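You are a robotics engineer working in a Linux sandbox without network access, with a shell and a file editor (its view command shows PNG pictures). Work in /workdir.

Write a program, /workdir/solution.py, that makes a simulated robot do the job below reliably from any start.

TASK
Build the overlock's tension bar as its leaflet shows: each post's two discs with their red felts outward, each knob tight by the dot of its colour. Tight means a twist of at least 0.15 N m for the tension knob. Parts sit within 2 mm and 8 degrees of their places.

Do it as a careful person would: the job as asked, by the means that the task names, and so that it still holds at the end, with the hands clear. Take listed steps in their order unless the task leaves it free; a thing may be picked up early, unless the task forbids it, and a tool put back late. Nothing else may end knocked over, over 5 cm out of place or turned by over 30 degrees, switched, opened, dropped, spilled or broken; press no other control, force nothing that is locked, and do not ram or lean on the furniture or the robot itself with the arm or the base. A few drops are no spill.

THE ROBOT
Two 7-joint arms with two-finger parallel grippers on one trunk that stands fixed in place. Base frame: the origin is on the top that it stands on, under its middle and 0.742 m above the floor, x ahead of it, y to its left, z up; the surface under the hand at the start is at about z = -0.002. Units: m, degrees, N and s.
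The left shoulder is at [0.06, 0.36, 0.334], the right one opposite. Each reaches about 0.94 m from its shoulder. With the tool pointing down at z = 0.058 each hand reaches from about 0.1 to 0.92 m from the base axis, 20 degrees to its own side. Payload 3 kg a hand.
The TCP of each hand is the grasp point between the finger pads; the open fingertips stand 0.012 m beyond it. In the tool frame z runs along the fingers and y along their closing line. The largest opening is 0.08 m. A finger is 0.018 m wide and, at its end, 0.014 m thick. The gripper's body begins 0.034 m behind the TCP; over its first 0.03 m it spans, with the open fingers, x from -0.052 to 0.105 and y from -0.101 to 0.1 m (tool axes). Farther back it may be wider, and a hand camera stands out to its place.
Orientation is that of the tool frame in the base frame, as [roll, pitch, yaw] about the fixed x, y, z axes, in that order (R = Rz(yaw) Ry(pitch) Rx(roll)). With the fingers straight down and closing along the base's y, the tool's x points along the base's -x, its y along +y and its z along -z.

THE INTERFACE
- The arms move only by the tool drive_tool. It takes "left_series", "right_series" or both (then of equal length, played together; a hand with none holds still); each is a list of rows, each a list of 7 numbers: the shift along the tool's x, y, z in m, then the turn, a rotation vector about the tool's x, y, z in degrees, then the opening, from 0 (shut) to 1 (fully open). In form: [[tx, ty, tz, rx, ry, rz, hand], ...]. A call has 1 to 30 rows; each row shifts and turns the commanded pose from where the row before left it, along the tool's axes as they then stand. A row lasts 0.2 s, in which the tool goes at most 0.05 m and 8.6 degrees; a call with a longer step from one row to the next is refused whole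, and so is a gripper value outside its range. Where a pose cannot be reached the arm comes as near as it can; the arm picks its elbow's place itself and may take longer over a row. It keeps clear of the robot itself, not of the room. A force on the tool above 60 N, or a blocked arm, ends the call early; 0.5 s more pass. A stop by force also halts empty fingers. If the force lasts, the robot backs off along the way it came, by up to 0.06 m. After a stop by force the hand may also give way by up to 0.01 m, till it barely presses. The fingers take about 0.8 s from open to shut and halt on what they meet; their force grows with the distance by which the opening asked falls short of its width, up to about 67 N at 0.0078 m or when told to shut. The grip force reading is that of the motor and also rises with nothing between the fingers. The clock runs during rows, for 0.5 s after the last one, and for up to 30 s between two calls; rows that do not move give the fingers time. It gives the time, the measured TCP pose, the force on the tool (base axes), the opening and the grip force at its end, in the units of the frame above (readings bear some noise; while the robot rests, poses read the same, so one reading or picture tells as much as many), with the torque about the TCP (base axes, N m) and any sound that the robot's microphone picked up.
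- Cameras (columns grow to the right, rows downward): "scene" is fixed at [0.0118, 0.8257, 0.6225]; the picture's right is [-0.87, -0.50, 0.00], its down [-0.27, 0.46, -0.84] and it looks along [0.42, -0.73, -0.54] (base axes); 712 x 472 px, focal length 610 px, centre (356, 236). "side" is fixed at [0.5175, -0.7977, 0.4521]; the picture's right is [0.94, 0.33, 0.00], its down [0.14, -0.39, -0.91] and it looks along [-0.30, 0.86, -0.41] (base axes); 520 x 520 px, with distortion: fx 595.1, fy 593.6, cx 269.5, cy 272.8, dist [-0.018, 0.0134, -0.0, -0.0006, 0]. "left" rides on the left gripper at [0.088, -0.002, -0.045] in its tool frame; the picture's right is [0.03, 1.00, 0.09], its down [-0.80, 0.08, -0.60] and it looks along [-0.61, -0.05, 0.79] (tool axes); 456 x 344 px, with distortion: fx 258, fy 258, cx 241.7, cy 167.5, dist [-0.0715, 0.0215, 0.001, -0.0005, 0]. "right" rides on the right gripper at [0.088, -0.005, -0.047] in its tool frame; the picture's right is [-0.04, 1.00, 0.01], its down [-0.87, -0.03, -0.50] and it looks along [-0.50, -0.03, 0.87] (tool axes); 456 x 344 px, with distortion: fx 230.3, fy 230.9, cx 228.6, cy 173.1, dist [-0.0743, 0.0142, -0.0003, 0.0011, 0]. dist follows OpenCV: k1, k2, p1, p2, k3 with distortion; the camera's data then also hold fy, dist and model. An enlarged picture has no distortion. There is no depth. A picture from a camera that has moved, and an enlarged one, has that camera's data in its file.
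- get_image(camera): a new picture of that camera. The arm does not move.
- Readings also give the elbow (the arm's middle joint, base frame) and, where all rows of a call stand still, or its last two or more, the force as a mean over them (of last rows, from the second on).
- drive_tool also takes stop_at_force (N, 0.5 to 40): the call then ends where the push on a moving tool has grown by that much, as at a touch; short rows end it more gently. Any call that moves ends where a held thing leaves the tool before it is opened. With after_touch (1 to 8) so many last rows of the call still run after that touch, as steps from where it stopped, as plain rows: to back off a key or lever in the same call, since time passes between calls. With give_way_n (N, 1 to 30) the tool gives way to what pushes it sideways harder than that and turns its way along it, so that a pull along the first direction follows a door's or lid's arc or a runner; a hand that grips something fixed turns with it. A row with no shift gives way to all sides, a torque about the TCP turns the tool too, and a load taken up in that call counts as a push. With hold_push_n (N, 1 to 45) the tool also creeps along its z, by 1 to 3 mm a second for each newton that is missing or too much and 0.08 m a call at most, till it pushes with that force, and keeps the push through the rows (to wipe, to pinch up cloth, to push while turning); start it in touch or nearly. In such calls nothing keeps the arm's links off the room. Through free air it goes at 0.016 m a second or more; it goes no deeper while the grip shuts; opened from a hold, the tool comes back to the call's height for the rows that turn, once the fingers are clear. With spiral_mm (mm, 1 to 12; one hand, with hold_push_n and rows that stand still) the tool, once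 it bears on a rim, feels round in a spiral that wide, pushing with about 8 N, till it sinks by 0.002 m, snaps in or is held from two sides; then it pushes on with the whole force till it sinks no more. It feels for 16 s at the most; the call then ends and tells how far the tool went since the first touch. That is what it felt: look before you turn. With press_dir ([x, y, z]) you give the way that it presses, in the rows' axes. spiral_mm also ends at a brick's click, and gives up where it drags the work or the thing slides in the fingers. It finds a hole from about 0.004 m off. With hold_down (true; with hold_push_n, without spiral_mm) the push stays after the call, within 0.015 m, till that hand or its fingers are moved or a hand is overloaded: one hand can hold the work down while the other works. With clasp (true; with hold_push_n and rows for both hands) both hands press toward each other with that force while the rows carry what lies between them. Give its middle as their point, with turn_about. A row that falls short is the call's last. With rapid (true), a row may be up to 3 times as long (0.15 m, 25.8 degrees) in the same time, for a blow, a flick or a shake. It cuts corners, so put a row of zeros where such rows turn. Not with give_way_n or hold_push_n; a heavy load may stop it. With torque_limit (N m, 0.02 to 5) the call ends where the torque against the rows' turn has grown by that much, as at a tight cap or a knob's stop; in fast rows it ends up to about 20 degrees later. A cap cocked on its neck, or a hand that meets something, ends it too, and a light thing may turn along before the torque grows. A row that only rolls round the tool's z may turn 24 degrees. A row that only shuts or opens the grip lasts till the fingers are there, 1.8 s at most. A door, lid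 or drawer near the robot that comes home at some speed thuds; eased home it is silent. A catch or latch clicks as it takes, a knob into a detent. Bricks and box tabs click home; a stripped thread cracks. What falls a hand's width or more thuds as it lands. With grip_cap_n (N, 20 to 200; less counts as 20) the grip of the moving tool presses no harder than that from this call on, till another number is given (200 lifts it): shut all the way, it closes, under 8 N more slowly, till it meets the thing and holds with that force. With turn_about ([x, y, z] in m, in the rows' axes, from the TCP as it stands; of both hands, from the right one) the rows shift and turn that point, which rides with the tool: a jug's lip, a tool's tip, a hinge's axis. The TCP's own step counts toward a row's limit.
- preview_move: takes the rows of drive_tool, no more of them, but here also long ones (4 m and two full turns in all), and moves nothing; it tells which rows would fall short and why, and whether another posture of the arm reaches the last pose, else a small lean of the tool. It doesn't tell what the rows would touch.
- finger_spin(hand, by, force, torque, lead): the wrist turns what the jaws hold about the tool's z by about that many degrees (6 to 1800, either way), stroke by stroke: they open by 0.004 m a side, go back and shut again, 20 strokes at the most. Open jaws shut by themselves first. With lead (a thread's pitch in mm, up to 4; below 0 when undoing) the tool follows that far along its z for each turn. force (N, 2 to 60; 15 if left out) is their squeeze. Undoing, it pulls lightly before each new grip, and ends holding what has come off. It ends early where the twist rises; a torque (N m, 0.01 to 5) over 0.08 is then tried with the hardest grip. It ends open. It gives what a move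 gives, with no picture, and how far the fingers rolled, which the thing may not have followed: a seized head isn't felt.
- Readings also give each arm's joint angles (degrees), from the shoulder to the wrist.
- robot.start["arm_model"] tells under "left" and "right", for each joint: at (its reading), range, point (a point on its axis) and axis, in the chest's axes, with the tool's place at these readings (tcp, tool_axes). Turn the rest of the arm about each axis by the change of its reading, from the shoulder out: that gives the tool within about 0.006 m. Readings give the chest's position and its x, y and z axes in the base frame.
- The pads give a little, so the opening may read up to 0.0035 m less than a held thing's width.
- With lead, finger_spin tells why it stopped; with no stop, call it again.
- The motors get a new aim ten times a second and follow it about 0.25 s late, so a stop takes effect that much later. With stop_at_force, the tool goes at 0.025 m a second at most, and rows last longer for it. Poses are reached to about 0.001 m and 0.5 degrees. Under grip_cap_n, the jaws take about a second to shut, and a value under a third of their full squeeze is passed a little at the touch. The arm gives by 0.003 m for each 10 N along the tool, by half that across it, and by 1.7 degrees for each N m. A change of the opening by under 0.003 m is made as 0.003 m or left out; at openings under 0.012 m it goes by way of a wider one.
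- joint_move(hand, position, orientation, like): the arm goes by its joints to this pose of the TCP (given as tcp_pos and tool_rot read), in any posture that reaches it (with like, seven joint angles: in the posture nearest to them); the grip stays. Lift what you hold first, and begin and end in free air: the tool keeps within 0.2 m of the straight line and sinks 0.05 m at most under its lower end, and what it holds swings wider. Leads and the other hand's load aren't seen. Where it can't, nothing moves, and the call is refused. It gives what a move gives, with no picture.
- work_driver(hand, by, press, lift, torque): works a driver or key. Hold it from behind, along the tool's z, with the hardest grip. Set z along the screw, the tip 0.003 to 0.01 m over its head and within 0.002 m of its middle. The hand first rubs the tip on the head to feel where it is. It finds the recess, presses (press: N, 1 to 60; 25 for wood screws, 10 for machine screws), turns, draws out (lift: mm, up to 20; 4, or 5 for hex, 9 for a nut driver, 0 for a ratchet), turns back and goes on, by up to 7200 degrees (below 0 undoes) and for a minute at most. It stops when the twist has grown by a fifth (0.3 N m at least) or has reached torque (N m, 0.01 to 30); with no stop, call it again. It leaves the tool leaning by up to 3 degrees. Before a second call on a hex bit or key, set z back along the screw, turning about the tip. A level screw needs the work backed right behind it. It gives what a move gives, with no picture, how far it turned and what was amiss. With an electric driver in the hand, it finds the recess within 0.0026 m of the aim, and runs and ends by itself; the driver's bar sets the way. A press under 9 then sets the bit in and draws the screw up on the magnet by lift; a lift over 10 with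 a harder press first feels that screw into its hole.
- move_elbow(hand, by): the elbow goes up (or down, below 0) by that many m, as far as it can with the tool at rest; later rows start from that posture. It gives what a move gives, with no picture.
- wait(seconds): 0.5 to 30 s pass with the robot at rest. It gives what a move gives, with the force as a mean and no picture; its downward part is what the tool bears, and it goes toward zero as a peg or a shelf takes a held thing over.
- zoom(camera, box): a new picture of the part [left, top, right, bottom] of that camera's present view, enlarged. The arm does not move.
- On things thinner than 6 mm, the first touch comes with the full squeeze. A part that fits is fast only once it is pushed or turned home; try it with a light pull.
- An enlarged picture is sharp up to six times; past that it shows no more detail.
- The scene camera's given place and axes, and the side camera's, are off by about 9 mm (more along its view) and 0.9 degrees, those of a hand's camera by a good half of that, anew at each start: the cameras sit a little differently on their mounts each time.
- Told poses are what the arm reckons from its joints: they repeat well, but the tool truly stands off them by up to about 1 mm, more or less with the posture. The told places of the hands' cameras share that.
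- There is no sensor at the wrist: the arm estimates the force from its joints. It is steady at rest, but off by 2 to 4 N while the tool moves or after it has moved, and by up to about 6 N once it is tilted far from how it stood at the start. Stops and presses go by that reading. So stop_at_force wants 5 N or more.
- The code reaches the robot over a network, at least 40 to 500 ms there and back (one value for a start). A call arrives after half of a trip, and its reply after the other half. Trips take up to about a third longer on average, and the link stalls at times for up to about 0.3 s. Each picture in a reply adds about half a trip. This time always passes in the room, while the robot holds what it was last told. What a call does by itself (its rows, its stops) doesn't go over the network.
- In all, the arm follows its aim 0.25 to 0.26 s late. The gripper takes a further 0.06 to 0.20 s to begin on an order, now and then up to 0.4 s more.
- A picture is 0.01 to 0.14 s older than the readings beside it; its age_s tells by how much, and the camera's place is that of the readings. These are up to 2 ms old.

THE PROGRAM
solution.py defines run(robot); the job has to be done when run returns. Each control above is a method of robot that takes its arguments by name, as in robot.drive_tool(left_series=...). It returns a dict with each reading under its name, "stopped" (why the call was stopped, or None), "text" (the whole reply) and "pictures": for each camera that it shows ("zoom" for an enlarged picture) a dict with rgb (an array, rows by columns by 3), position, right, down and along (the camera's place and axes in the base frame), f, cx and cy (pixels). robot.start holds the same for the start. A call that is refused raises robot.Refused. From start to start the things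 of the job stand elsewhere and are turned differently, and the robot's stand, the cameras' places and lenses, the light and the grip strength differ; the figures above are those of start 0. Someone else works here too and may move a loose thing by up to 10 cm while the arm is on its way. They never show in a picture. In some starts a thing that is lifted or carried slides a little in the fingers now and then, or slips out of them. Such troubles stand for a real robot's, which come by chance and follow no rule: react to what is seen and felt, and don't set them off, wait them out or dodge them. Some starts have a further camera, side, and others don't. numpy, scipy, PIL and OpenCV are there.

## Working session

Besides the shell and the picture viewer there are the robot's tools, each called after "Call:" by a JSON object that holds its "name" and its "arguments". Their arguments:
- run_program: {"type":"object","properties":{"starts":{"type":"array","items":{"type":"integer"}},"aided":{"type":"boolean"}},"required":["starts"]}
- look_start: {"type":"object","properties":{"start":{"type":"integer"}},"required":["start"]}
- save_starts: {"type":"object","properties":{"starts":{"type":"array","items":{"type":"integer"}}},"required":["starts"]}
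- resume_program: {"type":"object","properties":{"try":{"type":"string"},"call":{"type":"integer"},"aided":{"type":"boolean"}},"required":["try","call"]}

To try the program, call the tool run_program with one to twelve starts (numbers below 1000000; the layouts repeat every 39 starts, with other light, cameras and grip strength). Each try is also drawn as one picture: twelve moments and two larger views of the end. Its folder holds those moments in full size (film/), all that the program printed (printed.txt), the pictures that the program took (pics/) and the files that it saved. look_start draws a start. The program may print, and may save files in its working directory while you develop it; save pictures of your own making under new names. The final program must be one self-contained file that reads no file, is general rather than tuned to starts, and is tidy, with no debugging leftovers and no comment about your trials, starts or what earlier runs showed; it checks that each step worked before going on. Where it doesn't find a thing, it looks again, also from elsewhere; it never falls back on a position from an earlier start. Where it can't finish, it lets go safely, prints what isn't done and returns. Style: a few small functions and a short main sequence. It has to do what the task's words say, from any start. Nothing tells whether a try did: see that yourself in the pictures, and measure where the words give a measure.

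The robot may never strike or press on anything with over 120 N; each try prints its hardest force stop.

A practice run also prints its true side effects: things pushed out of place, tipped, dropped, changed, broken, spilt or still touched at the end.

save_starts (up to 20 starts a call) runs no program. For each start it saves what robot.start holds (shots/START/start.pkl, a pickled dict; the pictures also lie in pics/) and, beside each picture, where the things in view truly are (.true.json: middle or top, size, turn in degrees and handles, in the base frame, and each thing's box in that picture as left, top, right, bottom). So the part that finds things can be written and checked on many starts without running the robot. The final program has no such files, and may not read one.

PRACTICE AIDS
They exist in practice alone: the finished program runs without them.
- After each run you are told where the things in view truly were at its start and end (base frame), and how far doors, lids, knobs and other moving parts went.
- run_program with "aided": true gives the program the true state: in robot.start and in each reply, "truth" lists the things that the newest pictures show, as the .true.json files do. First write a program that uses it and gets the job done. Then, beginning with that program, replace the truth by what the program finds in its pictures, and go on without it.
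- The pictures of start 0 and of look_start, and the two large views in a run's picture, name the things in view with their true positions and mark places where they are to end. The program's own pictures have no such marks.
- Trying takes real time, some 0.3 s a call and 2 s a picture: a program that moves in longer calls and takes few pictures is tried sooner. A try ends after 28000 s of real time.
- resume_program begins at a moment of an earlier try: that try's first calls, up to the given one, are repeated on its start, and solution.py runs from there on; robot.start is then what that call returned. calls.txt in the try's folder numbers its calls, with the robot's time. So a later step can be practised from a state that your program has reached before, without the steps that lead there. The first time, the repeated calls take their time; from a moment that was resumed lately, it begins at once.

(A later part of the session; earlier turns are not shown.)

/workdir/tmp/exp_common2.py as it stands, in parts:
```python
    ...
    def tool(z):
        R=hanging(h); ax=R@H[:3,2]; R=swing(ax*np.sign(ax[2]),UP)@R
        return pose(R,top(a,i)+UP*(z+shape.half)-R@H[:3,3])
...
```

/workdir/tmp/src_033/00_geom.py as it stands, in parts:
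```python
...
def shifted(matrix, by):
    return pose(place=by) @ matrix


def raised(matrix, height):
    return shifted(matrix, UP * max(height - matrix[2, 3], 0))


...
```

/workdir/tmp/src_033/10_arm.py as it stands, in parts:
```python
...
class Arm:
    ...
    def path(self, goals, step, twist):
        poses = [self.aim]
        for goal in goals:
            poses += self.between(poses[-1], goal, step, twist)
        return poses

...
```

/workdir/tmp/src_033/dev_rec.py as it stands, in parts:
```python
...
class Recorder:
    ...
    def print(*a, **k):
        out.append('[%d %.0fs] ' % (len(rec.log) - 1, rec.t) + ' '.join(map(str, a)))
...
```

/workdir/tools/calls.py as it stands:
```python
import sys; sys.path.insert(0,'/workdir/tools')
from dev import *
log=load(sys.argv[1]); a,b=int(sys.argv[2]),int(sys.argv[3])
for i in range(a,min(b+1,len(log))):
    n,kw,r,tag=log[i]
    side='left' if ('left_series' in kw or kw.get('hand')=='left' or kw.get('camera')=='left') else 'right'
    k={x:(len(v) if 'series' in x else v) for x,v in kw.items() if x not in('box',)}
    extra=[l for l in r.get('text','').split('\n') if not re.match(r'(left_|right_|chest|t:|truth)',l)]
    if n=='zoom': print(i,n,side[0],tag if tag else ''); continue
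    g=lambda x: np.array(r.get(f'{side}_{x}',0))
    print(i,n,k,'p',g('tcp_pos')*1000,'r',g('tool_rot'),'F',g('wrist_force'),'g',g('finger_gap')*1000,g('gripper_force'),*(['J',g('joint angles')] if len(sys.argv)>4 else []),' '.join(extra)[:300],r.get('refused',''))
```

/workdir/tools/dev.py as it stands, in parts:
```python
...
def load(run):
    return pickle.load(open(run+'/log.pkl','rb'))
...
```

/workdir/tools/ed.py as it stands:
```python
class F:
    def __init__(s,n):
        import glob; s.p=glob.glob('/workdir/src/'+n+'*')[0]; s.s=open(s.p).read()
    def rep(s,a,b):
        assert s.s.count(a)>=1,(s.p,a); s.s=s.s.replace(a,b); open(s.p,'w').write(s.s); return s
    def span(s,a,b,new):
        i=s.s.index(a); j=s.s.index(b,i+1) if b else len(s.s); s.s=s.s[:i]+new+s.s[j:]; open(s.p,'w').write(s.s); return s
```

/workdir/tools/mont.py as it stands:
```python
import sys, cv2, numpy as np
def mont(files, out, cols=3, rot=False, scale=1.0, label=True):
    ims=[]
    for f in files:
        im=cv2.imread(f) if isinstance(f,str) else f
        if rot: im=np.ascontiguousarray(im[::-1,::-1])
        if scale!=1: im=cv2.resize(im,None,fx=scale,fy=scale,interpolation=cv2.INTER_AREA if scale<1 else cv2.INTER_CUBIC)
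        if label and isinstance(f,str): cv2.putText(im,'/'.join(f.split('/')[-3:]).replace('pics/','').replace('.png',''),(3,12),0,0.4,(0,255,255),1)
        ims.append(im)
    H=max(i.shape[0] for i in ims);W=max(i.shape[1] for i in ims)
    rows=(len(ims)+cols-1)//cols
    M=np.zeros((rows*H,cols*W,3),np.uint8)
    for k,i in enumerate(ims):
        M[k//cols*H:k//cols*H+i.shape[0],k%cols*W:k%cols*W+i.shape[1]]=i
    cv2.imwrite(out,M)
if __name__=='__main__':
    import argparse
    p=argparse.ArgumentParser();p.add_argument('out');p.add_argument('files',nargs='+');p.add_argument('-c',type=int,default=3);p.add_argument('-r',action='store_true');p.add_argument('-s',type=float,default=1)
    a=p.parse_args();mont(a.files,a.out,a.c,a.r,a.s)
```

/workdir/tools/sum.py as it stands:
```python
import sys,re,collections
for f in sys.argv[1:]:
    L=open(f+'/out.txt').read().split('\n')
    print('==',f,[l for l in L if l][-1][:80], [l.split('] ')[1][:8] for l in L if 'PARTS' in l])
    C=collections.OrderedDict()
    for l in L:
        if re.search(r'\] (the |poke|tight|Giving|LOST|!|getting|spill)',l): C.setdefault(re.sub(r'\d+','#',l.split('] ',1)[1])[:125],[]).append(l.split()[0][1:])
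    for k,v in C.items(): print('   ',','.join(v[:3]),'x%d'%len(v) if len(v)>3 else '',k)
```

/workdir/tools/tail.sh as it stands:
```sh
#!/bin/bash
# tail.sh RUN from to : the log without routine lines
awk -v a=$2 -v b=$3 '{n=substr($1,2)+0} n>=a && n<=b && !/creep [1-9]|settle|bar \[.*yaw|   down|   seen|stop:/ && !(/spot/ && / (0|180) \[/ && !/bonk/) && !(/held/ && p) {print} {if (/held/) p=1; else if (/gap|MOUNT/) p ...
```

Call:
{"name": "run_program", "arguments": {"starts": [7,8,16,17,18,46,47,49,50], "aided": true}}

```text
start 7: the program ran to its end; ended at 1469 s after 679 calls; force stops 0; side effects: none; picture: runs/033_start7/film.png
truly, at the start (base frame, m): tension bar middle [0.249, 0.087, 0.024], turned -83.0 degrees; tension disc middle [0.236, 0.466, 0.013], turned 62.0 degrees; tension disc middle [0.324, 0.444, 0.013], turned 83.0 degrees; needle spring middle [0.302, -0.179, 0.01], turned -63.0 degrees; tension disc middle [0.311, 0.394, 0.013], turned 98.0 degrees; tension disc middle [0.223, 0.416, 0.013], turned -123.0 degrees; needle spring middle [0.317, -0.088, 0.002], turned -90.0 degrees; tension disc middle [0.21, 0.366, 0.013], turned 65.0 degrees; tension disc middle [0.297, 0.343, 0.013], turned 86.0 degrees; looper spring middle [0.272, -0.103, 0.002], turned -107.0 degrees; tension disc middle [0.283, 0.293, 0.013], turned 67.0 degrees; tension disc middle [0.196, 0.316, 0.013], turned -108.0 degrees; looper spring middle [0.405, -0.149, 0.01], turned 27.0 degrees; tension knob middle [0.445, -0.123, 0.011], turned -54.0 degrees; tension knob middle [0.345, -0.146, 0.011], turned 3.0 degrees; tension knob middle [0.452, -0.286, 0.011], turned -138.0 degrees
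truly, at the end (base frame, m): tension bar middle [0.248, 0.085, 0.024], turned -83.0 degrees; tension disc middle [0.262, -0.006, 0.025], turned 52.0 degrees; tension disc middle [0.262, -0.007, 0.029], turned 120.0 degrees; needle spring middle [0.239, 0.178, 0.039], turned -61.0 degrees; tension disc middle [0.247, 0.116, 0.025], turned 16.0 degrees; tension disc middle [0.247, 0.117, 0.029], turned -114.0 degrees; needle spring middle [0.246, 0.116, 0.039], turned -14.0 degrees; tension disc middle [0.255, 0.055, 0.025], turned -94.0 degrees; tension disc middle [0.24, 0.178, 0.029], turned 155.0 degrees; looper spring middle [0.262, -0.006, 0.039], turned -176.0 degrees; tension disc middle [0.239, 0.178, 0.025], turned 134.0 degrees; tension disc middle [0.254, 0.055, 0.029], turned 110.0 degrees; looper spring middle [0.254, 0.055, 0.039], turned 139.0 degrees; tension knob middle [0.239, 0.178, 0.057], turned -166.0 degrees; tension knob middle [0.247, 0.116, 0.057], turned -152.0 degrees; tension knob middle [0.254, 0.055, 0.057], turned 171.0 degrees
real 2350 s [679 1469s] DONE

start 8: the program ran to its end; ended at 1734 s after 760 calls; force stops 0; side effects: none; picture: runs/033_start8/film.png
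truly, at the start (base frame, m): tension bar middle [0.211, 0.11, 0.027], turned -82.0 degrees; tension disc middle [0.216, 0.483, 0.015], turned 68.0 degrees; tension disc middle [0.303, 0.465, 0.015], turned -105.0 degrees; needle spring middle [0.264, -0.286, 0.012], turned -75.0 degrees; tension disc middle [0.293, 0.414, 0.015], turned 83.0 degrees; tension disc middle [0.205, 0.432, 0.015], turned 94.0 degrees; needle spring middle [0.361, -0.248, 0.012], turned 161.0 degrees; tension disc middle [0.194, 0.381, 0.015], turned -110.0 degrees; tension disc middle [0.282, 0.363, 0.015], turned 83.0 degrees; looper spring middle [0.263, -0.204, 0.012], turned 105.0 degrees; tension disc middle [0.271, 0.311, 0.015], turned -128.0 degrees; tension disc middle [0.183, 0.33, 0.015], turned 69.0 degrees; looper spring middle [0.258, -0.143, 0.012], turned 63.0 degrees; tension knob middle [0.435, -0.24, 0.014], turned 141.0 degrees; tension knob middle [0.441, -0.097, 0.006], turned -89.0 degrees; tension knob middle [0.424, -0.284, 0.014], turned 87.0 degrees
truly, at the end (base frame, m): tension bar middle [0.21, 0.11, 0.027], turned -83.0 degrees; tension disc middle [0.216, 0.079, 0.028], turned 45.0 degrees; tension disc middle [0.208, 0.14, 0.032], turned -110.0 degrees; needle spring middle [0.201, 0.202, 0.042], turned -130.0 degrees; tension disc middle [0.201, 0.203, 0.028], turned 164.0 degrees; tension disc middle [0.225, 0.018, 0.032], turned 77.0 degrees; needle spring middle [0.208, 0.141, 0.042], turned -71.0 degrees; tension disc middle [0.224, 0.018, 0.028], turned 75.0 degrees; tension disc middle [0.201, 0.202, 0.032], turned 179.0 degrees; looper spring middle [0.216, 0.079, 0.042], turned 67.0 degrees; tension disc middle [0.209, 0.141, 0.028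], turned -60.0 degrees; tension disc middle [0.216, 0.079, 0.032], turned 107.0 degrees; looper spring middle [0.225, 0.018, 0.042], turned 10.0 degrees; tension knob middle [0.201, 0.202, 0.06], turned 0.0 degrees; tension knob middle [0.209, 0.141, 0.06], turned 175.0 degrees; tension knob middle [0.217, 0.079, 0.06], turned -17.0 degrees
real 2703 s [760 1733s] DONE

start 16: the program ran to its end; ended at 1550 s after 674 calls; force stops 0; side effects: none; picture: runs/033_start16/film.png
truly, at the start (base frame, m): tension bar middle [0.302, 0.038, 0.02], turned -65.0 degrees; tension disc middle [0.227, 0.373, 0.009], turned -83.0 degrees; tension disc middle [0.318, 0.376, 0.009], turned 101.0 degrees; needle spring middle [0.226, -0.159, -0.002], turned -47.0 degrees; tension disc middle [0.319, 0.325, 0.009], turned -85.0 degrees; tension disc middle [0.23, 0.321, 0.009], turned 98.0 degrees; needle spring middle [0.328, -0.193, 0.006], turned -78.0 degrees; tension disc middle [0.232, 0.269, 0.009], turned 102.0 degrees; tension disc middle [0.322, 0.273, 0.009], turned -63.0 degrees; looper spring middle [0.27, -0.275, 0.006], turned -159.0 degrees; tension disc middle [0.324, 0.22, 0.009], turned 83.0 degrees; tension disc middle [0.234, 0.217, 0.009], turned 87.0 degrees; looper spring middle [0.265, -0.305, 0.006], turned -158.0 degrees; tension knob middle [0.395, -0.274, 0.007], turned -123.0 degrees; tension knob middle [0.402, -0.165, 0.007], turned 56.0 degrees; tension knob middle [0.431, -0.367, -0.001], turned -97.0 degrees
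truly, at the end (base frame, m): tension bar middle [0.3, 0.038, 0.02], turned -66.0 degrees; tension disc middle [0.341, -0.045, 0.022], turned -43.0 degrees; tension disc middle [0.315, 0.01, 0.026], turned 137.0 degrees; needle spring middle [0.29, 0.067, 0.036], turned -84.0 degrees; tension disc middle [0.316, 0.01, 0.022], turned -179.0 degrees; tension disc middle [0.289, 0.067, 0.026], turned -29.0 degrees; needle spring middle [0.265, 0.123, 0.036], turned -130.0 degrees; tension disc middle [0.265, 0.124, 0.022], turned 5.0 degrees; tension disc middle [0.34, -0.046, 0.026], turned -159.0 degrees; looper spring middle [0.315, 0.011, 0.036], turned 165.0 degrees; tension disc middle [0.29, 0.067, 0.022], turned -178.0 degrees; tension disc middle [0.265, 0.124, 0.026], turned -24.0 degrees; looper spring middle [0.34, -0.045, 0.036], turned -179.0 degrees; tension knob middle [0.265, 0.124, 0.053], turned -34.0 degrees; tension knob middle [0.29, 0.067, 0.053], turned 144.0 degrees; tension knob middle [0.315, 0.011, 0.053], turned 20.0 degrees
real 2388 s [674 1550s] DONE

start 17: the program ran to its end; ended at 1559 s after 736 calls; force stops 0; side effects: none; picture: runs/033_start17/film.png
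truly, at the start (base frame, m): tension bar middle [0.202, 0.03, 0.022], turned 74.0 degrees; tension disc middle [0.244, -0.174, 0.011], turned -91.0 degrees; tension disc middle [0.333, -0.183, 0.011], turned -118.0 degrees; needle spring middle [0.327, 0.355, 0.008], turned -10.0 degrees; tension disc middle [0.328, -0.235, 0.011], turned -106.0 degrees; tension disc middle [0.239, -0.227, 0.011], turned -94.0 degrees; needle spring middle [0.311, -0.169, 0.008], turned -55.0 degrees; tension disc middle [0.234, -0.278, 0.011], turned 108.0 degrees; tension disc middle [0.324, -0.287, 0.011], turned -95.0 degrees; looper spring middle [0.336, 0.298, 0.008], turned -51.0 degrees; tension disc middle [0.319, -0.338, 0.011], turned -106.0 degrees; tension disc middle [0.229, -0.33, 0.011], turned 94.0 degrees; looper spring middle [0.285, 0.265, 0.008], turned 97.0 degrees; tension knob middle [0.401, 0.204, 0.009], turned -8.0 degrees; tension knob middle [0.465, 0.336, 0.009], turned 47.0 degrees; tension knob middle [0.27, -0.379, 0.001], turned 3.0 degrees
truly, at the end (base frame, m): tension bar middle [0.202, 0.027, 0.022], turned 73.0 degrees; tension disc middle [0.208, 0.058, 0.024], turned 10.0 degrees; tension disc middle [0.19, -0.002, 0.028], turned 91.0 degrees; needle spring middle [0.173, -0.061, 0.038], turned -11.0 degrees; tension disc middle [0.19, -0.002, 0.024], turned 162.0 degrees; tension disc middle [0.173, -0.061, 0.028], turned -172.0 degrees; needle spring middle [0.19, -0.002, 0.038], turned -146.0 degrees; tension disc middle [0.226, 0.118, 0.024], turned 33.0 degrees; tension disc middle [0.226, 0.117, 0.028], turned -140.0 degrees; looper spring middle [0.226, 0.117, 0.038], turned 6.0 degrees; tension disc middle [0.173, -0.061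, 0.024], turned -168.0 degrees; tension disc middle [0.208, 0.058, 0.028], turned 51.0 degrees; looper spring middle [0.208, 0.058, 0.038], turned 141.0 degrees; tension knob middle [0.172, -0.061, 0.055], turned -42.0 degrees; tension knob middle [0.19, -0.002, 0.055], turned -40.0 degrees; tension knob middle [0.208, 0.058, 0.055], turned 95.0 degrees
real 2488 s [736 1559s] DONE

start 18: the program ran to its end; ended at 1477 s after 668 calls; force stops 1, the hardest at 61 N; side effects: none; picture: runs/033_start18/film.png
truly, at the start (base frame, m): tension bar middle [0.289, 0.063, 0.028], turned -175.0 degrees; tension disc middle [0.303, 0.422, 0.017], turned 108.0 degrees; tension disc middle [0.392, 0.424, 0.017], turned 87.0 degrees; needle spring middle [0.439, -0.173, 0.006], turned 50.0 degrees; tension disc middle [0.394, 0.373, 0.017], turned -95.0 degrees; tension disc middle [0.304, 0.37, 0.017], turned -90.0 degrees; needle spring middle [0.437, -0.271, 0.006], turned 102.0 degrees; tension disc middle [0.305, 0.319, 0.017], turned -88.0 degrees; tension disc middle [0.395, 0.32, 0.017], turned 118.0 degrees; looper spring middle [0.391, -0.21, 0.014], turned 147.0 degrees; tension disc middle [0.397, 0.269, 0.017], turned -80.0 degrees; tension disc middle [0.307, 0.266, 0.017], turned 89.0 degrees; looper spring middle [0.262, -0.156, 0.014], turned 122.0 degrees; tension knob middle [0.353, -0.228, 0.015], turned -146.0 degrees; tension knob middle [0.372, -0.17, 0.015], turned 111.0 degrees; tension knob middle [0.284, -0.35, 0.007], turned -86.0 degrees
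truly, at the end (base frame, m): tension bar middle [0.288, 0.063, 0.028], turned -175.0 degrees; tension disc middle [0.381, 0.068, 0.03], turned -111.0 degrees; tension disc middle [0.195, 0.052, 0.034], turned 29.0 degrees; needle spring middle [0.381, 0.068, 0.044], turned -22.0 degrees; tension disc middle [0.319, 0.062, 0.03], turned -149.0 degrees; tension disc middle [0.38, 0.068, 0.034], turned 21.0 degrees; needle spring middle [0.319, 0.063, 0.044], turned -162.0 degrees; tension disc middle [0.257, 0.057, 0.03], turned -111.0 degrees; tension disc middle [0.318, 0.063, 0.034], turned 75.0 degrees; looper spring middle [0.258, 0.057, 0.044], turned 180.0 degrees; tension disc middle [0.196, 0.052, 0.03], turned -92.0 degrees; tension disc middle [0.258, 0.057, 0.034], turned 65.0 degrees; looper spring middle [0.196, 0.052, 0.044], turned 157.0 degrees; tension knob middle [0.381, 0.068, 0.061], turned -33.0 degrees; tension knob middle [0.319, 0.063, 0.061], turned -136.0 degrees; tension knob middle [0.257, 0.057, 0.061], turned 37.0 degrees
real 2449 s [668 1477s] DONE

start 46: the program ran to its end; ended at 1559 s after 777 calls; force stops 0; side effects: none; picture: runs/033_start46/film.png
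truly, at the start (base frame, m): tension bar middle [0.249, 0.087, 0.024], turned -83.0 degrees; tension disc middle [0.236, 0.466, 0.013], turned 62.0 degrees; tension disc middle [0.324, 0.444, 0.013], turned 83.0 degrees; needle spring middle [0.302, -0.179, 0.01], turned -63.0 degrees; tension disc middle [0.311, 0.394, 0.013], turned 98.0 degrees; tension disc middle [0.223, 0.416, 0.013], turned -123.0 degrees; needle spring middle [0.317, -0.088, 0.002], turned -90.0 degrees; tension disc middle [0.21, 0.366, 0.013], turned 65.0 degrees; tension disc middle [0.297, 0.343, 0.013], turned 86.0 degrees; looper spring middle [0.272, -0.103, 0.002], turned -107.0 degrees; tension disc middle [0.283, 0.293, 0.013], turned 67.0 degrees; tension disc middle [0.196, 0.316, 0.013], turned -108.0 degrees; looper spring middle [0.405, -0.149, 0.01], turned 27.0 degrees; tension knob middle [0.445, -0.123, 0.011], turned -54.0 degrees; tension knob middle [0.345, -0.146, 0.011], turned 3.0 degrees; tension knob middle [0.452, -0.286, 0.011], turned -138.0 degrees
truly, at the end (base frame, m): tension bar middle [0.247, 0.086, 0.024], turned -83.0 degrees; tension disc middle [0.26, -0.006, 0.025], turned 54.0 degrees; tension disc middle [0.253, 0.056, 0.029], turned 119.0 degrees; needle spring middle [0.239, 0.179, 0.039], turned -61.0 degrees; tension disc middle [0.253, 0.056, 0.025], turned 75.0 degrees; tension disc middle [0.246, 0.117, 0.029], turned -115.0 degrees; needle spring middle [0.246, 0.118, 0.039], turned 27.0 degrees; tension disc middle [0.246, 0.117, 0.025], turned 59.0 degrees; tension disc middle [0.239, 0.179, 0.029], turned 153.0 degrees; looper spring middle [0.26, -0.006, 0.039], turned -174.0 degrees; tension disc middle [0.238, 0.18, 0.025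], turned 133.0 degrees; tension disc middle [0.26, -0.005, 0.029], turned -71.0 degrees; looper spring middle [0.253, 0.056, 0.039], turned 138.0 degrees; tension knob middle [0.239, 0.179, 0.057], turned -163.0 degrees; tension knob middle [0.246, 0.117, 0.057], turned -155.0 degrees; tension knob middle [0.253, 0.056, 0.057], turned 168.0 degrees
real 2648 s [777 1558s] DONE

start 47: the program ran to its end; ended at 1586 s after 725 calls; force stops 0; side effects: none; picture: runs/033_start47/film.png
truly, at the start (base frame, m): tension bar middle [0.211, 0.11, 0.027], turned -82.0 degrees; tension disc middle [0.216, 0.483, 0.015], turned 68.0 degrees; tension disc middle [0.303, 0.465, 0.015], turned -105.0 degrees; needle spring middle [0.264, -0.286, 0.012], turned -75.0 degrees; tension disc middle [0.293, 0.414, 0.015], turned 83.0 degrees; tension disc middle [0.205, 0.432, 0.015], turned 94.0 degrees; needle spring middle [0.361, -0.248, 0.012], turned 161.0 degrees; tension disc middle [0.194, 0.381, 0.015], turned -110.0 degrees; tension disc middle [0.282, 0.363, 0.015], turned 83.0 degrees; looper spring middle [0.263, -0.204, 0.012], turned 105.0 degrees; tension disc middle [0.271, 0.311, 0.015], turned -128.0 degrees; tension disc middle [0.183, 0.33, 0.015], turned 69.0 degrees; looper spring middle [0.258, -0.143, 0.012], turned 63.0 degrees; tension knob middle [0.435, -0.24, 0.014], turned 141.0 degrees; tension knob middle [0.441, -0.097, 0.006], turned -89.0 degrees; tension knob middle [0.424, -0.284, 0.014], turned 87.0 degrees
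truly, at the end (base frame, m): tension bar middle [0.211, 0.109, 0.027], turned -83.0 degrees; tension disc middle [0.226, 0.018, 0.028], turned 60.0 degrees; tension disc middle [0.21, 0.14, 0.032], turned -111.0 degrees; needle spring middle [0.21, 0.14, 0.042], turned -105.0 degrees; tension disc middle [0.202, 0.203, 0.028], turned -165.0 degrees; tension disc middle [0.226, 0.017, 0.032], turned 75.0 degrees; tension disc middle [0.209, 0.14, 0.028], turned -102.0 degrees; tension disc middle [0.202, 0.202, 0.032], turned -174.0 degrees; looper spring middle [0.217, 0.079, 0.042], turned 76.0 degrees; tension disc middle [0.217, 0.079, 0.028], turned -60.0 degrees; tension disc middle [0.217, 0.079, 0.032], turned 91.0 degrees; looper spring middle [0.225, 0.017, 0.042], turned 11.0 degrees; tension knob middle [0.202, 0.202, 0.06], turned -6.0 degrees; tension knob middle [0.21, 0.14, 0.06], turned 170.0 degrees; tension knob middle [0.218, 0.079, 0.06], turned -24.0 degrees; tension knob middle [0.225, 0.018, 0.06], turned 84.0 degrees
real 2503 s [725 1586s] DONE

start 49: the program ran to its end; ended at 1387 s after 675 calls; force stops 0; side effects: none; picture: runs/033_start49/film.png
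truly, at the start (base frame, m): tension bar middle [0.423, 0.02, 0.023], turned -108.0 degrees; tension disc middle [0.429, 0.35, 0.011], turned 91.0 degrees; tension disc middle [0.518, 0.335, 0.011], turned 67.0 degrees; needle spring middle [0.245, -0.18, 0.008], turned 85.0 degrees; tension disc middle [0.509, 0.283, 0.011], turned 87.0 degrees; tension disc middle [0.42, 0.299, 0.011], turned 68.0 degrees; needle spring middle [0.258, -0.217, 0.008], turned 88.0 degrees; tension disc middle [0.411, 0.247, 0.011], turned 72.0 degrees; tension disc middle [0.5, 0.233, 0.011], turned 89.0 degrees; looper spring middle [0.303, -0.218, 0.008], turned 91.0 degrees; tension disc middle [0.492, 0.181, 0.011], turned -121.0 degrees; tension disc middle [0.402, 0.196, 0.011], turned -111.0 degrees; looper spring middle [0.434, -0.307, 0.0], turned 106.0 degrees; tension knob middle [0.418, -0.206, 0.01], turned -75.0 degrees; tension knob middle [0.35, -0.285, 0.01], turned -100.0 degrees; tension knob middle [0.346, -0.204, 0.01], turned -70.0 degrees
truly, at the end (base frame, m): tension bar middle [0.422, 0.02, 0.023], turned -109.0 degrees; tension disc middle [0.455, 0.107, 0.024], turned 117.0 degrees; tension disc middle [0.435, 0.048, 0.028], turned 93.0 degrees; needle spring middle [0.455, 0.107, 0.038], turned 171.0 degrees; tension disc middle [0.394, -0.068, 0.024], turned 113.0 degrees; tension disc middle [0.455, 0.107, 0.028], turned 108.0 degrees; needle spring middle [0.434, 0.048, 0.038], turned -156.0 degrees; tension disc middle [0.435, 0.048, 0.024], turned 113.0 degrees; tension disc middle [0.415, -0.01, 0.028], turned 132.0 degrees; looper spring middle [0.394, -0.069, 0.038], turned -170.0 degrees; tension disc middle [0.414, -0.01, 0.024],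 turned -82.0 degrees; tension disc middle [0.394, -0.068, 0.028], turned -53.0 degrees; looper spring middle [0.414, -0.01, 0.038], turned -90.0 degrees; tension knob middle [0.455, 0.107, 0.055], turned 145.0 degrees; tension knob middle [0.435, 0.049, 0.055], turned 79.0 degrees; tension knob middle [0.414, -0.01, 0.055], turned 108.0 degrees
real 2275 s [675 1387s] DONE

start 50: the program ran to its end; ended at 1455 s after 691 calls; force stops 0; side effects: none; picture: runs/033_start50/film.png
truly, at the start (base frame, m): tension bar middle [0.325, 0.015, 0.026], turned 95.0 degrees; tension disc middle [0.37, -0.168, 0.014], turned -75.0 degrees; tension disc middle [0.459, -0.157, 0.014], turned 80.0 degrees; needle spring middle [0.366, 0.337, 0.011], turned -161.0 degrees; tension disc middle [0.466, -0.209, 0.014], turned -88.0 degrees; tension disc middle [0.376, -0.22, 0.014], turned 89.0 degrees; needle spring middle [0.303, -0.228, 0.003], turned -45.0 degrees; tension disc middle [0.383, -0.272, 0.014], turned -101.0 degrees; tension disc middle [0.472, -0.261, 0.014], turned 103.0 degrees; looper spring middle [0.404, 0.31, 0.011], turned 100.0 degrees; tension disc middle [0.478, -0.312, 0.014], turned -99.0 degrees; tension disc middle [0.389, -0.323, 0.014], turned 101.0 degrees; looper spring middle [0.394, -0.366, 0.003], turned 31.0 degrees; tension knob middle [0.315, 0.326, 0.013], turned -22.0 degrees; tension knob middle [0.307, 0.365, 0.013], turned 10.0 degrees; tension knob middle [0.337, 0.278, 0.013], turned -26.0 degrees
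truly, at the end (base frame, m): tension bar middle [0.321, 0.015, 0.026], turned 94.0 degrees; tension disc middle [0.325, -0.078, 0.027], turned -147.0 degrees; tension disc middle [0.311, 0.107, 0.031], turned -142.0 degrees; needle spring middle [0.325, -0.078, 0.041], turned 53.0 degrees; tension disc middle [0.312, 0.107, 0.027], turned 52.0 degrees; tension disc middle [0.325, -0.078, 0.031], turned 19.0 degrees; needle spring middle [0.321, -0.016, 0.041], turned -89.0 degrees; tension disc middle [0.316, 0.045, 0.027], turned 27.0 degrees; tension disc middle [0.321, -0.016, 0.031], turned -117.0 degrees; looper spring middle [0.316, 0.045, 0.041], turned -62.0 degrees; tension disc middle [0.32, -0.016, 0.027], turned 40.0 degrees; tension disc middle [0.316, 0.045, 0.031], turned -120.0 degrees; looper spring middle [0.311, 0.107, 0.041], turned 170.0 degrees; tension knob middle [0.325, -0.078, 0.059], turned -46.0 degrees; tension knob middle [0.32, -0.016, 0.059], turned 167.0 degrees; tension knob middle [0.316, 0.045, 0.059], turned 152.0 degrees
real 2352 s [691 1455s] DONE
```

```bash
cd /workdir && cp -r src tmp/src_033 && python3 tools/sum.py runs/033_* | cut -c1-130; grep -n "passed its limit" runs/033_start18/out.txt | cut -c1-330; grep -B3 -A8 "passed its limit" runs/033_start18/out.txt | cut -c1-170
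```

```text
== runs/033_start16 [674 1550s] DONE ['PARTS 16']
== runs/033_start17 [736 1559s] DONE ['PARTS 16']
    591  the bar is drawn back [-#.# -#.# -#.    ]
    610  the green knob on the green post: the fingers did not close on it
    630  the green knob on the green post: it is no longer where it was
    725  the bar is drawn back [-#.#  #.# -#.    ]
== runs/033_start18 [668 1477s] DONE ['PARTS 16']
== runs/033_start46 [777 1558s] DONE ['PARTS 16']
    168,180,207 x4 poke failed #
    189  the lower disc on the red post: it caught on the post's end
    231  poke failed -#.#
    243  poke failed #.#
== runs/033_start47 [725 1586s] DONE ['PARTS 16']
    399  the black spring on the yellow post: this is a white spring
== runs/033_start49 [675 1387s] DONE ['PARTS 16']
    521  the red knob on the red post: it is no longer where it was
== runs/033_start50 [691 1455s] DONE ['PARTS 17']
    357  the black spring on the yellow post: it is no longer where it was
== runs/033_start7 [679 1469s] DONE ['PARTS 16']
== runs/033_start8 [760 1733s] DONE ['PARTS 16']
    338,355  the upper disc on the green post: no hand can get there
    422  the black spring on the yellow post: this is a white spring
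376:[596 1077s]    stop: stopped in row 4 (left hand): the force on the tool passed its limit at 61 N (the readings are from after the stop); the commanded pose is now the mea [257.7  57.5  78.2] [ 19.    6.2  33.9 161.8 -16.9  14.  -15.4]
[593 1074s]    creep 5 [ 0.04  0.1  -0.17]
[594 1074s]    held [ 0.4   0.01 11.56] ax [0.4 0.1] 0.94 on bar [30.85 -0.03 52.1 ] ax [ 0.5 -0.1]
[595 1076s]    creep 2 [-0.16  0.14 -0.1 ]
[596 1077s]    stop: stopped in row 4 (left hand): the force on the tool passed its limit at 61 N (the readings are from after the stop); the commanded pose is now the me
[597 1077s]    held [ 0.39  0.02 11.56] ax [0.5 0. ] 0.94 on bar [31.21 -1.11 46.21] ax [0.3 0.1]
[600 1081s]    on post green knob [ 0.33 -1.47 46.74] ax [-0.1  0.2] 0.93
[600 1081s] TIGHTEN 2
[602 1086s]   option right cost 2.4 (best 2.4) reach 0.46 lean 0 room 8.0 [  0.4614  64.6257   0.069  120.    ]
[607 1092s]    bar [-0.0819  1.2169 -0.1521] [288.78  60.81  20.23] ax [ 0.1 -0. ] yaw -175.1 0.94
[608 1092s]    on post green knob [-0.01  0.36 46.74] ax [ 0.1 -0.1] 0.92
[609 1096s]    creep 22 [ 0.5  -0.19  0.37]
[610 1099s]    creep 0 [-0.   -0.19 -0.63]
```

```bash
cd /workdir && python3 - <<'E'
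import sys; sys.path.insert(0,'tools')
from dev import *
log=load('runs/033_start18'); print(log[596][1]); print(log[596][2]['stopped']); print(log[596][2]['left_wrist_force'])
E
echo; awk '{n=substr($1,2)+0} n>=150 && n<=260' runs/033_start46/out.txt | grep -v "stop:\|creep\|settle\|seen" | cut -c1-135; echo; tools/tail.sh runs/033_start17 586 645 140;  echo; tools/tail.sh runs/033_start8 336 385 140
```

```text
{'left_series': [[-7.553822413006173e-06, -1.8252699056087174e-06, 0.0012253852030722073, 1.788562636286785e-18, 4.057293315111496e-17, 2.947069503301526e-16, 0.0], [-7.553822413006173e-06, -1.8252699056087174e-06, 0.0012253852030722212, -4.423458225946646e-18, 1.5725349371660814e-17, 4.971429936433563e-16, 0.0], [-7.5538224130131115e-06, -1.8252699055532062e-06, 0.0012253852030722212, 1.788562636286785e-18, 6.542101660004868e-17, 4.971800053085735e-16, 0.0], [-7.553822413006173e-06, -1.8252699055532062e-06, 0.0012253852030722073, 1.788562636286785e-18, 1.5725349371660805e-17, 4.971429936433563e-16, 0.0], [0.0, -5.551115123125783e-17, 1.3877787807814457e-17, 1.788562636286785e-18, 1.5725349371660805e-17, 5.98428052545553e-16, 0.0]], 'stop_at_force': 6}
stopped in row 4 (left hand): the force on the tool passed its limit at 61 N (the readings are from after the stop); the commanded pose is now the measured one
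[-2.4, 1.9, 1.1]

[151 143s]    held [-0.26 -0.03  6.25] ax [-20.8  -0.2] 0.79 on bar [-283.12   -4.52   26.74] ax [-0.4 -0.5]
[152 143s]   option right cost 2.9 (best 2.9) reach 0.48 lean 21 room 2.1 [ 0.5119 68.8162  0.0316  7.5291]
[157 149s]    bar [0.5521 0.1874 0.1776] [252.06  86.92  16.03] ax [ 0.  -0.1] yaw -82.4 0.77
[158 149s]    held [-0.16  0.08  9.71] ax [-32.6  -1.6] 0.81 on bar [-30.46   1.39  69.11] ax [ 1.4 11.8]
[161 154s]    held [-1.13  0.01  6.8 ] ax [-19.3  -1. ] 0.74 on bar [-31.81  -1.22  48.  ] ax [ -0.6 -13.1]
[167 161s]    held [-1.48 -0.    6.93] ax [-19.5  -0.9] 0.72 on bar [-31.84   0.32  40.41] ax [-0.2 -0.1]
[168 163s]    down [-0.19  1.73 29.69]
[168 163s] poke failed 0
[172 167s]    held [-1.5  -0.03  6.89] ax [-20.   -0.7] 0.72 on bar [-30.44   0.04  45.35] ax [-0.3  0.4]
[179 175s]    held [-1.44 -0.    6.81] ax [-20.3  -0.8] 0.71 on bar [-32.01   0.08  40.32] ax [0.2 0.4]
[180 177s]    down [ 0.35  0.78 29.87]
[180 177s] poke failed 0
[184 180s]    held [-1.34  0.01  6.71] ax [-21.   -0.8] 0.74 on bar [-30.9   -1.66  45.3 ] ax [-0.   0.7]
[189 185s]    held [-0.6   0.07  7.87] ax [-31.9  -1.1] 0.73 on bar [-30.68  -2.01  35.9 ] ax [ 0.4 11. ]
[189 185s] the lower disc on the red post: it caught on the post's end
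[190 188s] MOUNT disc 1 dome
[191 188s]   option right cost 4.1 (best 4.1) reach 0.55 lean 32 room 1.5 [  0.5145  68.0159   0.0324 172.2473]
[196 194s]    bar [-0.5872 -0.059  -0.0708] [251.42  86.81  16.  ] ax [0.1 0. ] yaw -82.4 0.77
[197 194s]    held [ 0.03 -0.02  7.54] ax [-32.3  -1.1] 0.73 on bar [-30.98   0.88  80.21] ax [ 0.1 -0.3]
[200 199s]    held [-0.09 -0.06  9.14] ax [-32.8  -0.3] 0.85 on bar [-31.28  -1.33  43.81] ax [ 0.8 -0.9]
[206 205s]    held [0.03 0.02 9.15] ax [-32.8  -0.7] 0.90 on bar [-30.71  -0.14  38.  ] ax [0.  0.1]
[207 206s]    down [ 0.03 -0.46 27.46]
[207 206s] poke failed 0
[211 210s]    held [ 0.1  -0.05  7.43] ax [-32.4  -1. ] 0.75 on bar [-31.82   0.7   47.01] ax [-0.2  0.6]
[218 217s]    held [-0.14 -0.06  7.46] ax [-32.2  -0.9] 0.79 on bar [-31.31  -0.12  39.68] ax [0.1 0.2]
[219 219s]    down [ 0.05  0.26 29.07]
[219 219s] poke failed 0
[223 222s]    held [-0.48 -0.1   9.12] ax [-32.6  -0.4] 0.84 on bar [-30.17   0.38  43.77] ax [ 0.5 -0.3]
[230 229s]    held [-0.23 -0.05  7.47] ax [-32.1  -0.9] 0.78 on bar [-30.96   1.93  39.13] ax [-0.3  0.7]
[231 231s]    down [-0.34  0.49 27.38]
[231 231s] poke failed -1.2
[235 234s]    held [-0.53 -0.07  9.11] ax [-32.4   0.5] 0.83 on bar [-32.2   -1.55  43.45] ax [ 1.1 -0.8]
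[242 241s]    held [-0.4  -0.06  7.55] ax [-32.  -1.] 0.78 on bar [-30.71  -0.51  39.75] ax [-1.5  0.9]
[243 243s]    down [-0.21 -0.5  28.  ]
[243 243s] poke failed 1.2
[247 246s]    held [-0.63 -0.11  9.12] ax [-32.3   0.2] 0.82 on bar [-30.5    0.97  44.79] ax [ 1.  -0.8]
[254 254s]    held [-0.67 -0.07  7.64] ax [-31.8  -0.8] 0.76 on bar [-30.49   2.64  38.31] ax [-0.8  0.8]
[255 256s]    down [-0.34 -0.12  0.23]
[258 259s]    on post disc [0.25 0.11 9.66] ax [0.2 0.5] 0.83
[258 259s] MOUNT disc 2 dome
[258 259s]    strayed right [-12.6  69.6  73.2 122.9 -44.9  57.2 -84.4]

[587 900s] creep 0 [-0.44 0.13 0.42]
[588 943s] spin right [191.8 8.1 61. ] [ 88. 12.1 -14.2 156.4 16.3 12. 118.7] fingers rolled: 720.0 strokes: 5
[590 944s] on post red knob [ 0.37 0.62 45.17] ax [-0.1 0.2] 0.94
[591 946s] creep 0 [-0.36 0.59 0.65]
[591 946s] the bar is drawn back [-0.1336 -8.2381 -0. ]
[594 1000s] spin right [191. 2.1 59.7] [ 88.7 11.8 -14.7 157.4 18. 11.3 118.1] fingers rolled: 720.0 strokes: 5
[596 1001s] on post red knob [-5.82 -1.56 43.18] ax [-0.3 -0.1] 0.92
[597 1002s] creep 0 [ 0.14 -0.09 0.45]
[598 1068s] spin right [191.3 -0.2 57.8] [ 61.4 11.6 6.7 157.5 -8.4 11.8 -15.3] fingers rolled: 625.0 strokes: 7 stopped: the twist at the w
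[600 1069s] on post red knob [-4. -2.01 40.71] ax [-0.1 0.1] 0.95
[601 1071s] MOUNT green knob 2 knob
[604 1080s] tucked right [ 40.3 13.6 -53.7 148.2 -153.9 -27.4 -51.5]
[605 1080s] option right cost 2.8 (best 2.8) reach 0.21 lean 0 room 45.3 [ 0.2107 -5.163 0.0114 195. ]
[607 1082s] part [ 270.91 -378.75 1.31] ax [-0.4 0.5] TRUE tension knob 0 [0.9 0.3 0.3]
[609 1087s] creep 0 [-0.71 -0.25 0.69]
[610 1089s] gap 0.0 [ -20.3 19.9 -0.6 159.9 -138.7 -0.3 -77.2]
[610 1089s] the green knob on the green post: the fingers did not close on it
[612 1093s] MOUNT green knob 2 knob
[614 1097s] tucked right [ 39.1 13. -51.9 148.2 -155.4 -26.9 -4.3]
[615 1097s] option right cost 3.0 (best 3.0) reach 0.21 lean 0 room 44.4 [ 0.2118 -5.107 0.0118 150. ]
[630 1112s] the green knob on the green post: it is no longer where it was
[632 1122s] MOUNT green knob 2 knob
[635 1132s] tucked right [ 21.2 12.8 -49.9 147.9 -157.1 -26.9 -33.8]
[636 1132s] option right cost 3.4 (best 3.4) reach 0.17 lean 0 room 13.9 [ 0.1679 -21.7631 0.012 165. ]
[638 1134s] part [ 217.01 -422.9 1.41] ax [0. 0.6] TRUE tension knob 0 [ 1. -0.9 0.4]
[640 1139s] creep 0 [-0.01 0.4 -0.51]
[641 1140s] gap 26.0 [ -47.9 18.9 8.4 165.3 -148. 4.7 -57. ]
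[643 1142s] held [-0.34 0.02 10.18] ax [-0.2 -0.2] 0.96

[338 492s] the upper disc on the green post: no hand can get there
[339 500s] MOUNT disc 2 felt
[355 500s] the upper disc on the green post: no hand can get there
[356 508s] MOUNT disc 2 felt
[357 508s] option right cost 1.5 (best 1.5) reach 0.53 lean 31 room 5.1 [ 0.4678 69.944 0.0387 187.3829]
[363 512s] held [ 1.23 -0.02 5.62] ax [-32.6 -0. ] 0.74
[377 534s] on post disc [-0.22 -0.42 13.89] ax [0.1 0. ] 0.87
[377 534s] MOUNT disc 3 felt
[382 555s] tucked left [ 17.4 13.1 -51.9 148.2 -155. -27.1 -26.7]
[383 555s] option left cost 3.9 (best 3.9) reach 0.16 lean 0 room 8.6 [ 0.1616 26.6101 0.019 -150. ]
[385 558s] part [204.8 431.65 15.34] ax [0. 0.1] TRUE tension disc 180 [-0.2 -0.3 0.3]
```

```bash
cd /workdir && awk '{n=substr($1,2)+0} n>=296 && n<=363' runs/033_start8/out.txt | grep -v "creep\|settle\|seen" | cut -c1-250; python3 tools/calls.py runs/033_start8 300 358 | cut -c1-210 | awk '{k=$2 $12 $13 $14 $15; if (k!=p) print; p=k}' | head -30;  grep -h "passed its limit" runs/0[12]*/out.txt runs/0[12]*/printed.txt | cut -c1-140 | head
```

```text
[296 441s]    bar [-0.3794 -0.4075 -0.2744] [213.63 109.94  18.68] ax [ 0.1 -0. ] yaw -82.4 0.83
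[297 441s]    held [-0.13  0.03  4.07] ax [-0.  -0.1] 0.92 on bar [-31.35   0.53  59.73] ax [ 0.3 -0.3]
[300 447s]    held [-0.15  0.04  4.09] ax [-0.1 -0. ] 0.92 on bar [-31.12   0.04  46.02] ax [0.6 0.1]
[303 450s]    held [-0.18  0.03  4.12] ax [-0.1  0. ] 0.92 on bar [-31.3   -0.57  37.69] ax [0.6 0.1]
[304 453s]    stop: stopped in row 7 (left hand): the force on the tool changed by as much as was asked; the commanded pose now lies on the row's line, as far along as th [209.5 140.9  40. ] [  75.2   21.1  -30.4  151.1 -136.6  -15.1   11.7]
[304 453s]    down [-0.26  0.19  2.72]
[307 456s]    on post disc [ 0.14 -0.26 13.83] ax [-0.1  0.1] 0.87
[307 456s] MOUNT disc 2 felt
[312 470s]   option right cost 23.2 (best 23.2) reach 0.67 lean 30 room -2.6 [  0.7005  79.6457   0.0207 150.    ]
[317 483s]    part [184.63 330.06  16.43] ax [-0.3  0.1] TRUE tension disc 180 [1.6 0.1 1.4]
[320 490s]    gap 25.2 [ 39.3  62.6  41.3  93.8 -12.1  30.1 -78.4]
[322 492s]    held [ 0.82 -0.01  6.56] ax [-31.2  -0.6] 0.87 on bar [-221.86   -0.21   26.81] ax [-0.9 -0.9]
[338 492s] the upper disc on the green post: no hand can get there
[339 500s]    stop: out of reach [186.7 328.5  52.9] [ 46.3  53.4  33.4  96.    6.4  31.4 -88.3]
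[339 500s] MOUNT disc 2 felt
[355 500s] the upper disc on the green post: no hand can get there
[356 508s] MOUNT disc 2 felt
[357 508s]   option right cost 1.5 (best 1.5) reach 0.53 lean 31 room 5.1 [  0.4678  69.944    0.0387 187.3829]
[362 512s]    bar [0.3801 0.4202 0.3615] [214.08 110.37  19.07] ax [-0. -0.] yaw -82.4 0.79
[363 512s]    held [ 1.23 -0.02  5.62] ax [-32.6  -0. ] 0.74 on bar [31.33  0.35 80.3 ] ax [ 0.4 -1.3]
300 zoom l 
301 drive_tool {'left_series': 2, 'stop_at_force': 8} p [209.9 140.6  64.3] r [-179.4    0.2    7.8] F [0.5 0.5 2. ] g 24.400000000000002 66.3 left joints allow a turn about the tool's z of: [250.0, -130.0] 
303 zoom l 
304 drive_tool {'left_series': 7, 'stop_at_force': 7} p [209.5 140.9  40. ] r [-179.4    0.2    7.8] F [1.  1.  1.8] g 24.400000000000002 65.5 left joints allow a turn about the tool's z of: [250.0, -140.0] sto
305 drive_tool {'left_series': 2} p [209.5 140.7  40.2] r [-179.4    0.2    7.7] F [ 1.   1.6 -1.2] g 34.4 0.1 left joints allow a turn about the tool's z of: [250.0, -140.0] 
306 drive_tool {'left_series': 4} p [209.4 140.9  81.3] r [-179.4    0.2    7.8] F [ 0.3  1.8 -0.1] g 34.4 0.0 left joints allow a turn about the tool's z of: [250.0, -130.0] 
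307 zoom l 
308 drive_tool {'left_series': 2} p [216.9 128.1 115.1] r [-179.4    0.2    7.8] F [ 2.   1.3 -2.1] g 34.4 0.0 left joints allow a turn about the tool's z of: [250.0, -100.0] 
309 joint_move {'hand': 'left', 'position': [0.2678942223233798, 0.18305780894590595, 0.11181163868481298], 'orientation': [178.99822436384966, 0.8810737204050648, -56.88907762077913], 'like': [84.0, 13.0, -51.
310 joint_move {'hand': 'left', 'position': [0.3099329381365049, 0.1503126812281531, 0.19111227234236586], 'orientation': [-179.99949723620918, 0.0012261417748283686, 94.99519894701604], 'like': [40.0, -25.0, 0
311 drive_tool {'left_series': 18} p [422.5 553.6 417.5] r [-179.7   -0.3 -152.1] F [ 3.6  0.6 -1.3] g 34.4 0.0 left joints allow a turn about the tool's z of: [270.0, -120.0] 
312 preview_move {'right_series': 27} p 0 r 0 F 0 g 0 0 every row is in reach 
313 drive_tool {'right_series': 30} p [378.  210.7 193.3] r [-179.4   24.8  -60.5] F [ 1.3  0.4 -1. ] g 34.7 0.0 right joints allow a turn about the tool's z of: [210.0, -180.0] 
314 drive_tool {'right_series': 7} p [190.8 330.6 146.4] r [-179.6   30.   -30.1] F [ 2.7  0.2 -0.6] g 34.7 0.0 right joints allow a turn about the tool's z of: [20.0, -70.0] 
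315 zoom r 
316 drive_tool {'right_series': 6} p [192.8 330.9  52.3] r [-179.5   29.9  -30.1] F [ 0.   1.5 -1.1] g 34.7 0.1 right joints allow a turn about the tool's z of: [20.0, -60.0] 
317 zoom r 
318 drive_tool {'right_series': 6, 'stop_at_force': 8} p [187.8 328.5  36.1] r [-179.5   29.9  -30.1] F [-0.1  3.2  1. ] g 34.7 0.1 right joints allow a turn about the tool's z of: [10.0, -50.0] 
320 drive_tool {'right_series': 2} p [186.4 329.1  21.8] r [-179.5   29.9  -30.1] F [1.6 1.9 0.5] g 25.2 66.4 right joints allow a turn about the tool's z of: [20.0, -50.0] 
321 drive_tool {'right_series': 6} p [186.5 328.5  51.6] r [-179.5   29.9  -30.1] F [3.  0.  1.1] g 25.2 66.5 right joints allow a turn about the tool's z of: [20.0, -50.0] 
322 zoom r 
323 preview_move {'right_series': 16} p 0 r 0 F 0 g 0 0 right hand would fall short: row 1, 2, 3 (row 1: the arm would meet the robot's body; short by 0.02 m and 0.0 degrees; another posture of the arm reaches 
339 drive_tool {'right_series': 8} p [186.7 328.5  52.9] r [-179.5   29.9  -30.1] F [ 1.9 -0.1  0.8] g 25.2 65.6 right hand out of reach, approached as far as the arm can: row 1 (row 1: the arm would meet the r
340 preview_move {'right_series': 16} p 0 r 0 F 0 g 0 0 right hand would fall short: row 2, 3 (row 2: the arm would meet the other arm; short by 0.012 m and 0.0 degrees; another posture of the arm reaches the l
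356 drive_tool {'right_series': 8} p [187.2 329.  115. ] r [-179.5   29.9  -30.1] F [2.2 0.3 0.1] g 25.2 66.0 right joints allow a turn about the tool's z of: [0.0, -60.0] 
357 preview_move {'right_series': 14} p 0 r 0 F 0 g 0 0 every row is in reach 
358 drive_tool {'right_series': 10} p [220.4  79.5 104.8] r [-179.5   31.3    7.4] F [ 0.4  1.7 -0.6] g 25.2 65.9 right joints allow a turn about the tool's z of: [270.0, -120.0] 
[24 141s] roll 30 h 145 r [195.3 -66.6  75.5] F [  1.3   3.9 -17.6] T [-0.31  0.07  0.02] gap 25.0 t: 140.6 right joints allow a turn about 
[25 142s] roll 30 h 134 r [193.5 -68.   75.5] F [ -0.6  -1.  -14.7] T [-0.01 -0.08 -0.07] gap 25.0 t: 142.1 right joints allow a turn about 
[26 144s] roll 30 h 135 r [188.9 -68.5  75.3] F [-14.1 -24.4  59.8] T [-0.29  0.01  0.13] gap 24.8 t: 143.5 right joints allow a turn about 
[27 146s] roll 30 h 135 r [184.3 -68.3  75.4] F [-5.5 -8.7  6.4] T [ 0.49 -0.68  0.06] gap 24.8 t: 146.2 right joints allow a turn about the
[28 148s] roll 30 h 135 r [182.3 -68.6  75.2] F [-13.3 -17.6  44.5] T [-0.15 -0.01 -0.02] gap 24.8 t: 147.7 right joints allow a turn about 
[29 151s] roll 30 h 115 r [179.7 -69.4  75.2] F [-1.5 -1.   3.8] T [-0.29 -0.04  0.07] gap 24.8 t: 150.8 right joints allow a turn about the
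[3 142s] spin h 171 r [195.4 -67.   75.3] F [-1.8 -3.9  6.2] T [ 0.   -0.12  0.01] gap 25.8 t: 142.0 stops so far: 1, the hardest at 102 N s
[5 146s] spin h 137 r [193.9 -68.7  75.4] F [-0.3  1.3 -5.8] T [-0.05 -0.32  0.07] gap 25.8 t: 146.3 stops so far: 2, the hardest at 102 N s
[7 148s] spin h 137 r [192.7 -69.3  75.1] F [-3.1 -3.4  4.5] T [ 0.1  -0.31  0.04] gap 25.8 t: 147.6 stops so far: 3, the hardest at 102 N s
[11 150s] roll 4 r [194.5 -66.3  75.5] h 151 [-0.2 -0.1] F [  1.   -1.2 -13.5] T [-0.14 -0.14  0.01] gap 25.2 stops so far: 1, the hardest a
```

```bash
cd /workdir && python3 - <<'E'
import sys; sys.path.insert(0,'tools')
from ed import F
F('00').rep('''def nudged(matrix, change):''','''def backed(tool, height):
    """A hanging tool drawn back along its fingers till it is at least so high."""
    return shifted(tool, tool[:3, 2] / min(tool[2, 2], -0.7) * max(height - tool[2, 3], 0))


def nudged(matrix, change):''')
F('50').rep("ways = [raised(arm.aim, height), raised(goal, height)]","ways = [backed(arm.aim, height), backed(goal, height)]")
E
cat > solution.py <<'E'
import numpy as np
def run(robot):
    rng=np.random.default_rng(0); z0=robot.start['left_tcp_pos'][2]; out=[]
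    for k in range(36):
        opt={} if k<18 else dict(grip_cap_n=25)
        r=robot.drive_tool(left_series=[[-7.553822413006173e-06, -1.8252699056087174e-06, 0.0012253852030722073,0,0,0,0]]*4+[[0]*7],stop_at_force=6,**opt)
        s=r['stopped'] or ''
        out.append('%s%.0f'%('!'+s.split('limit at ')[1][:4] if 'limit' in s else '',r['left_wrist_force'][2]))
        dz=z0-r['left_tcp_pos'][2]
        r=robot.drive_tool(left_series=[[0,0,-dz/3,0,0,0,0]]*3+[[0]*7]*2)
        out[-1]+='/%.0f/%.1f'%(r['left_wrist_force'][2],dz*1000)
    print(*out)
E
```

```text
(no output)
```

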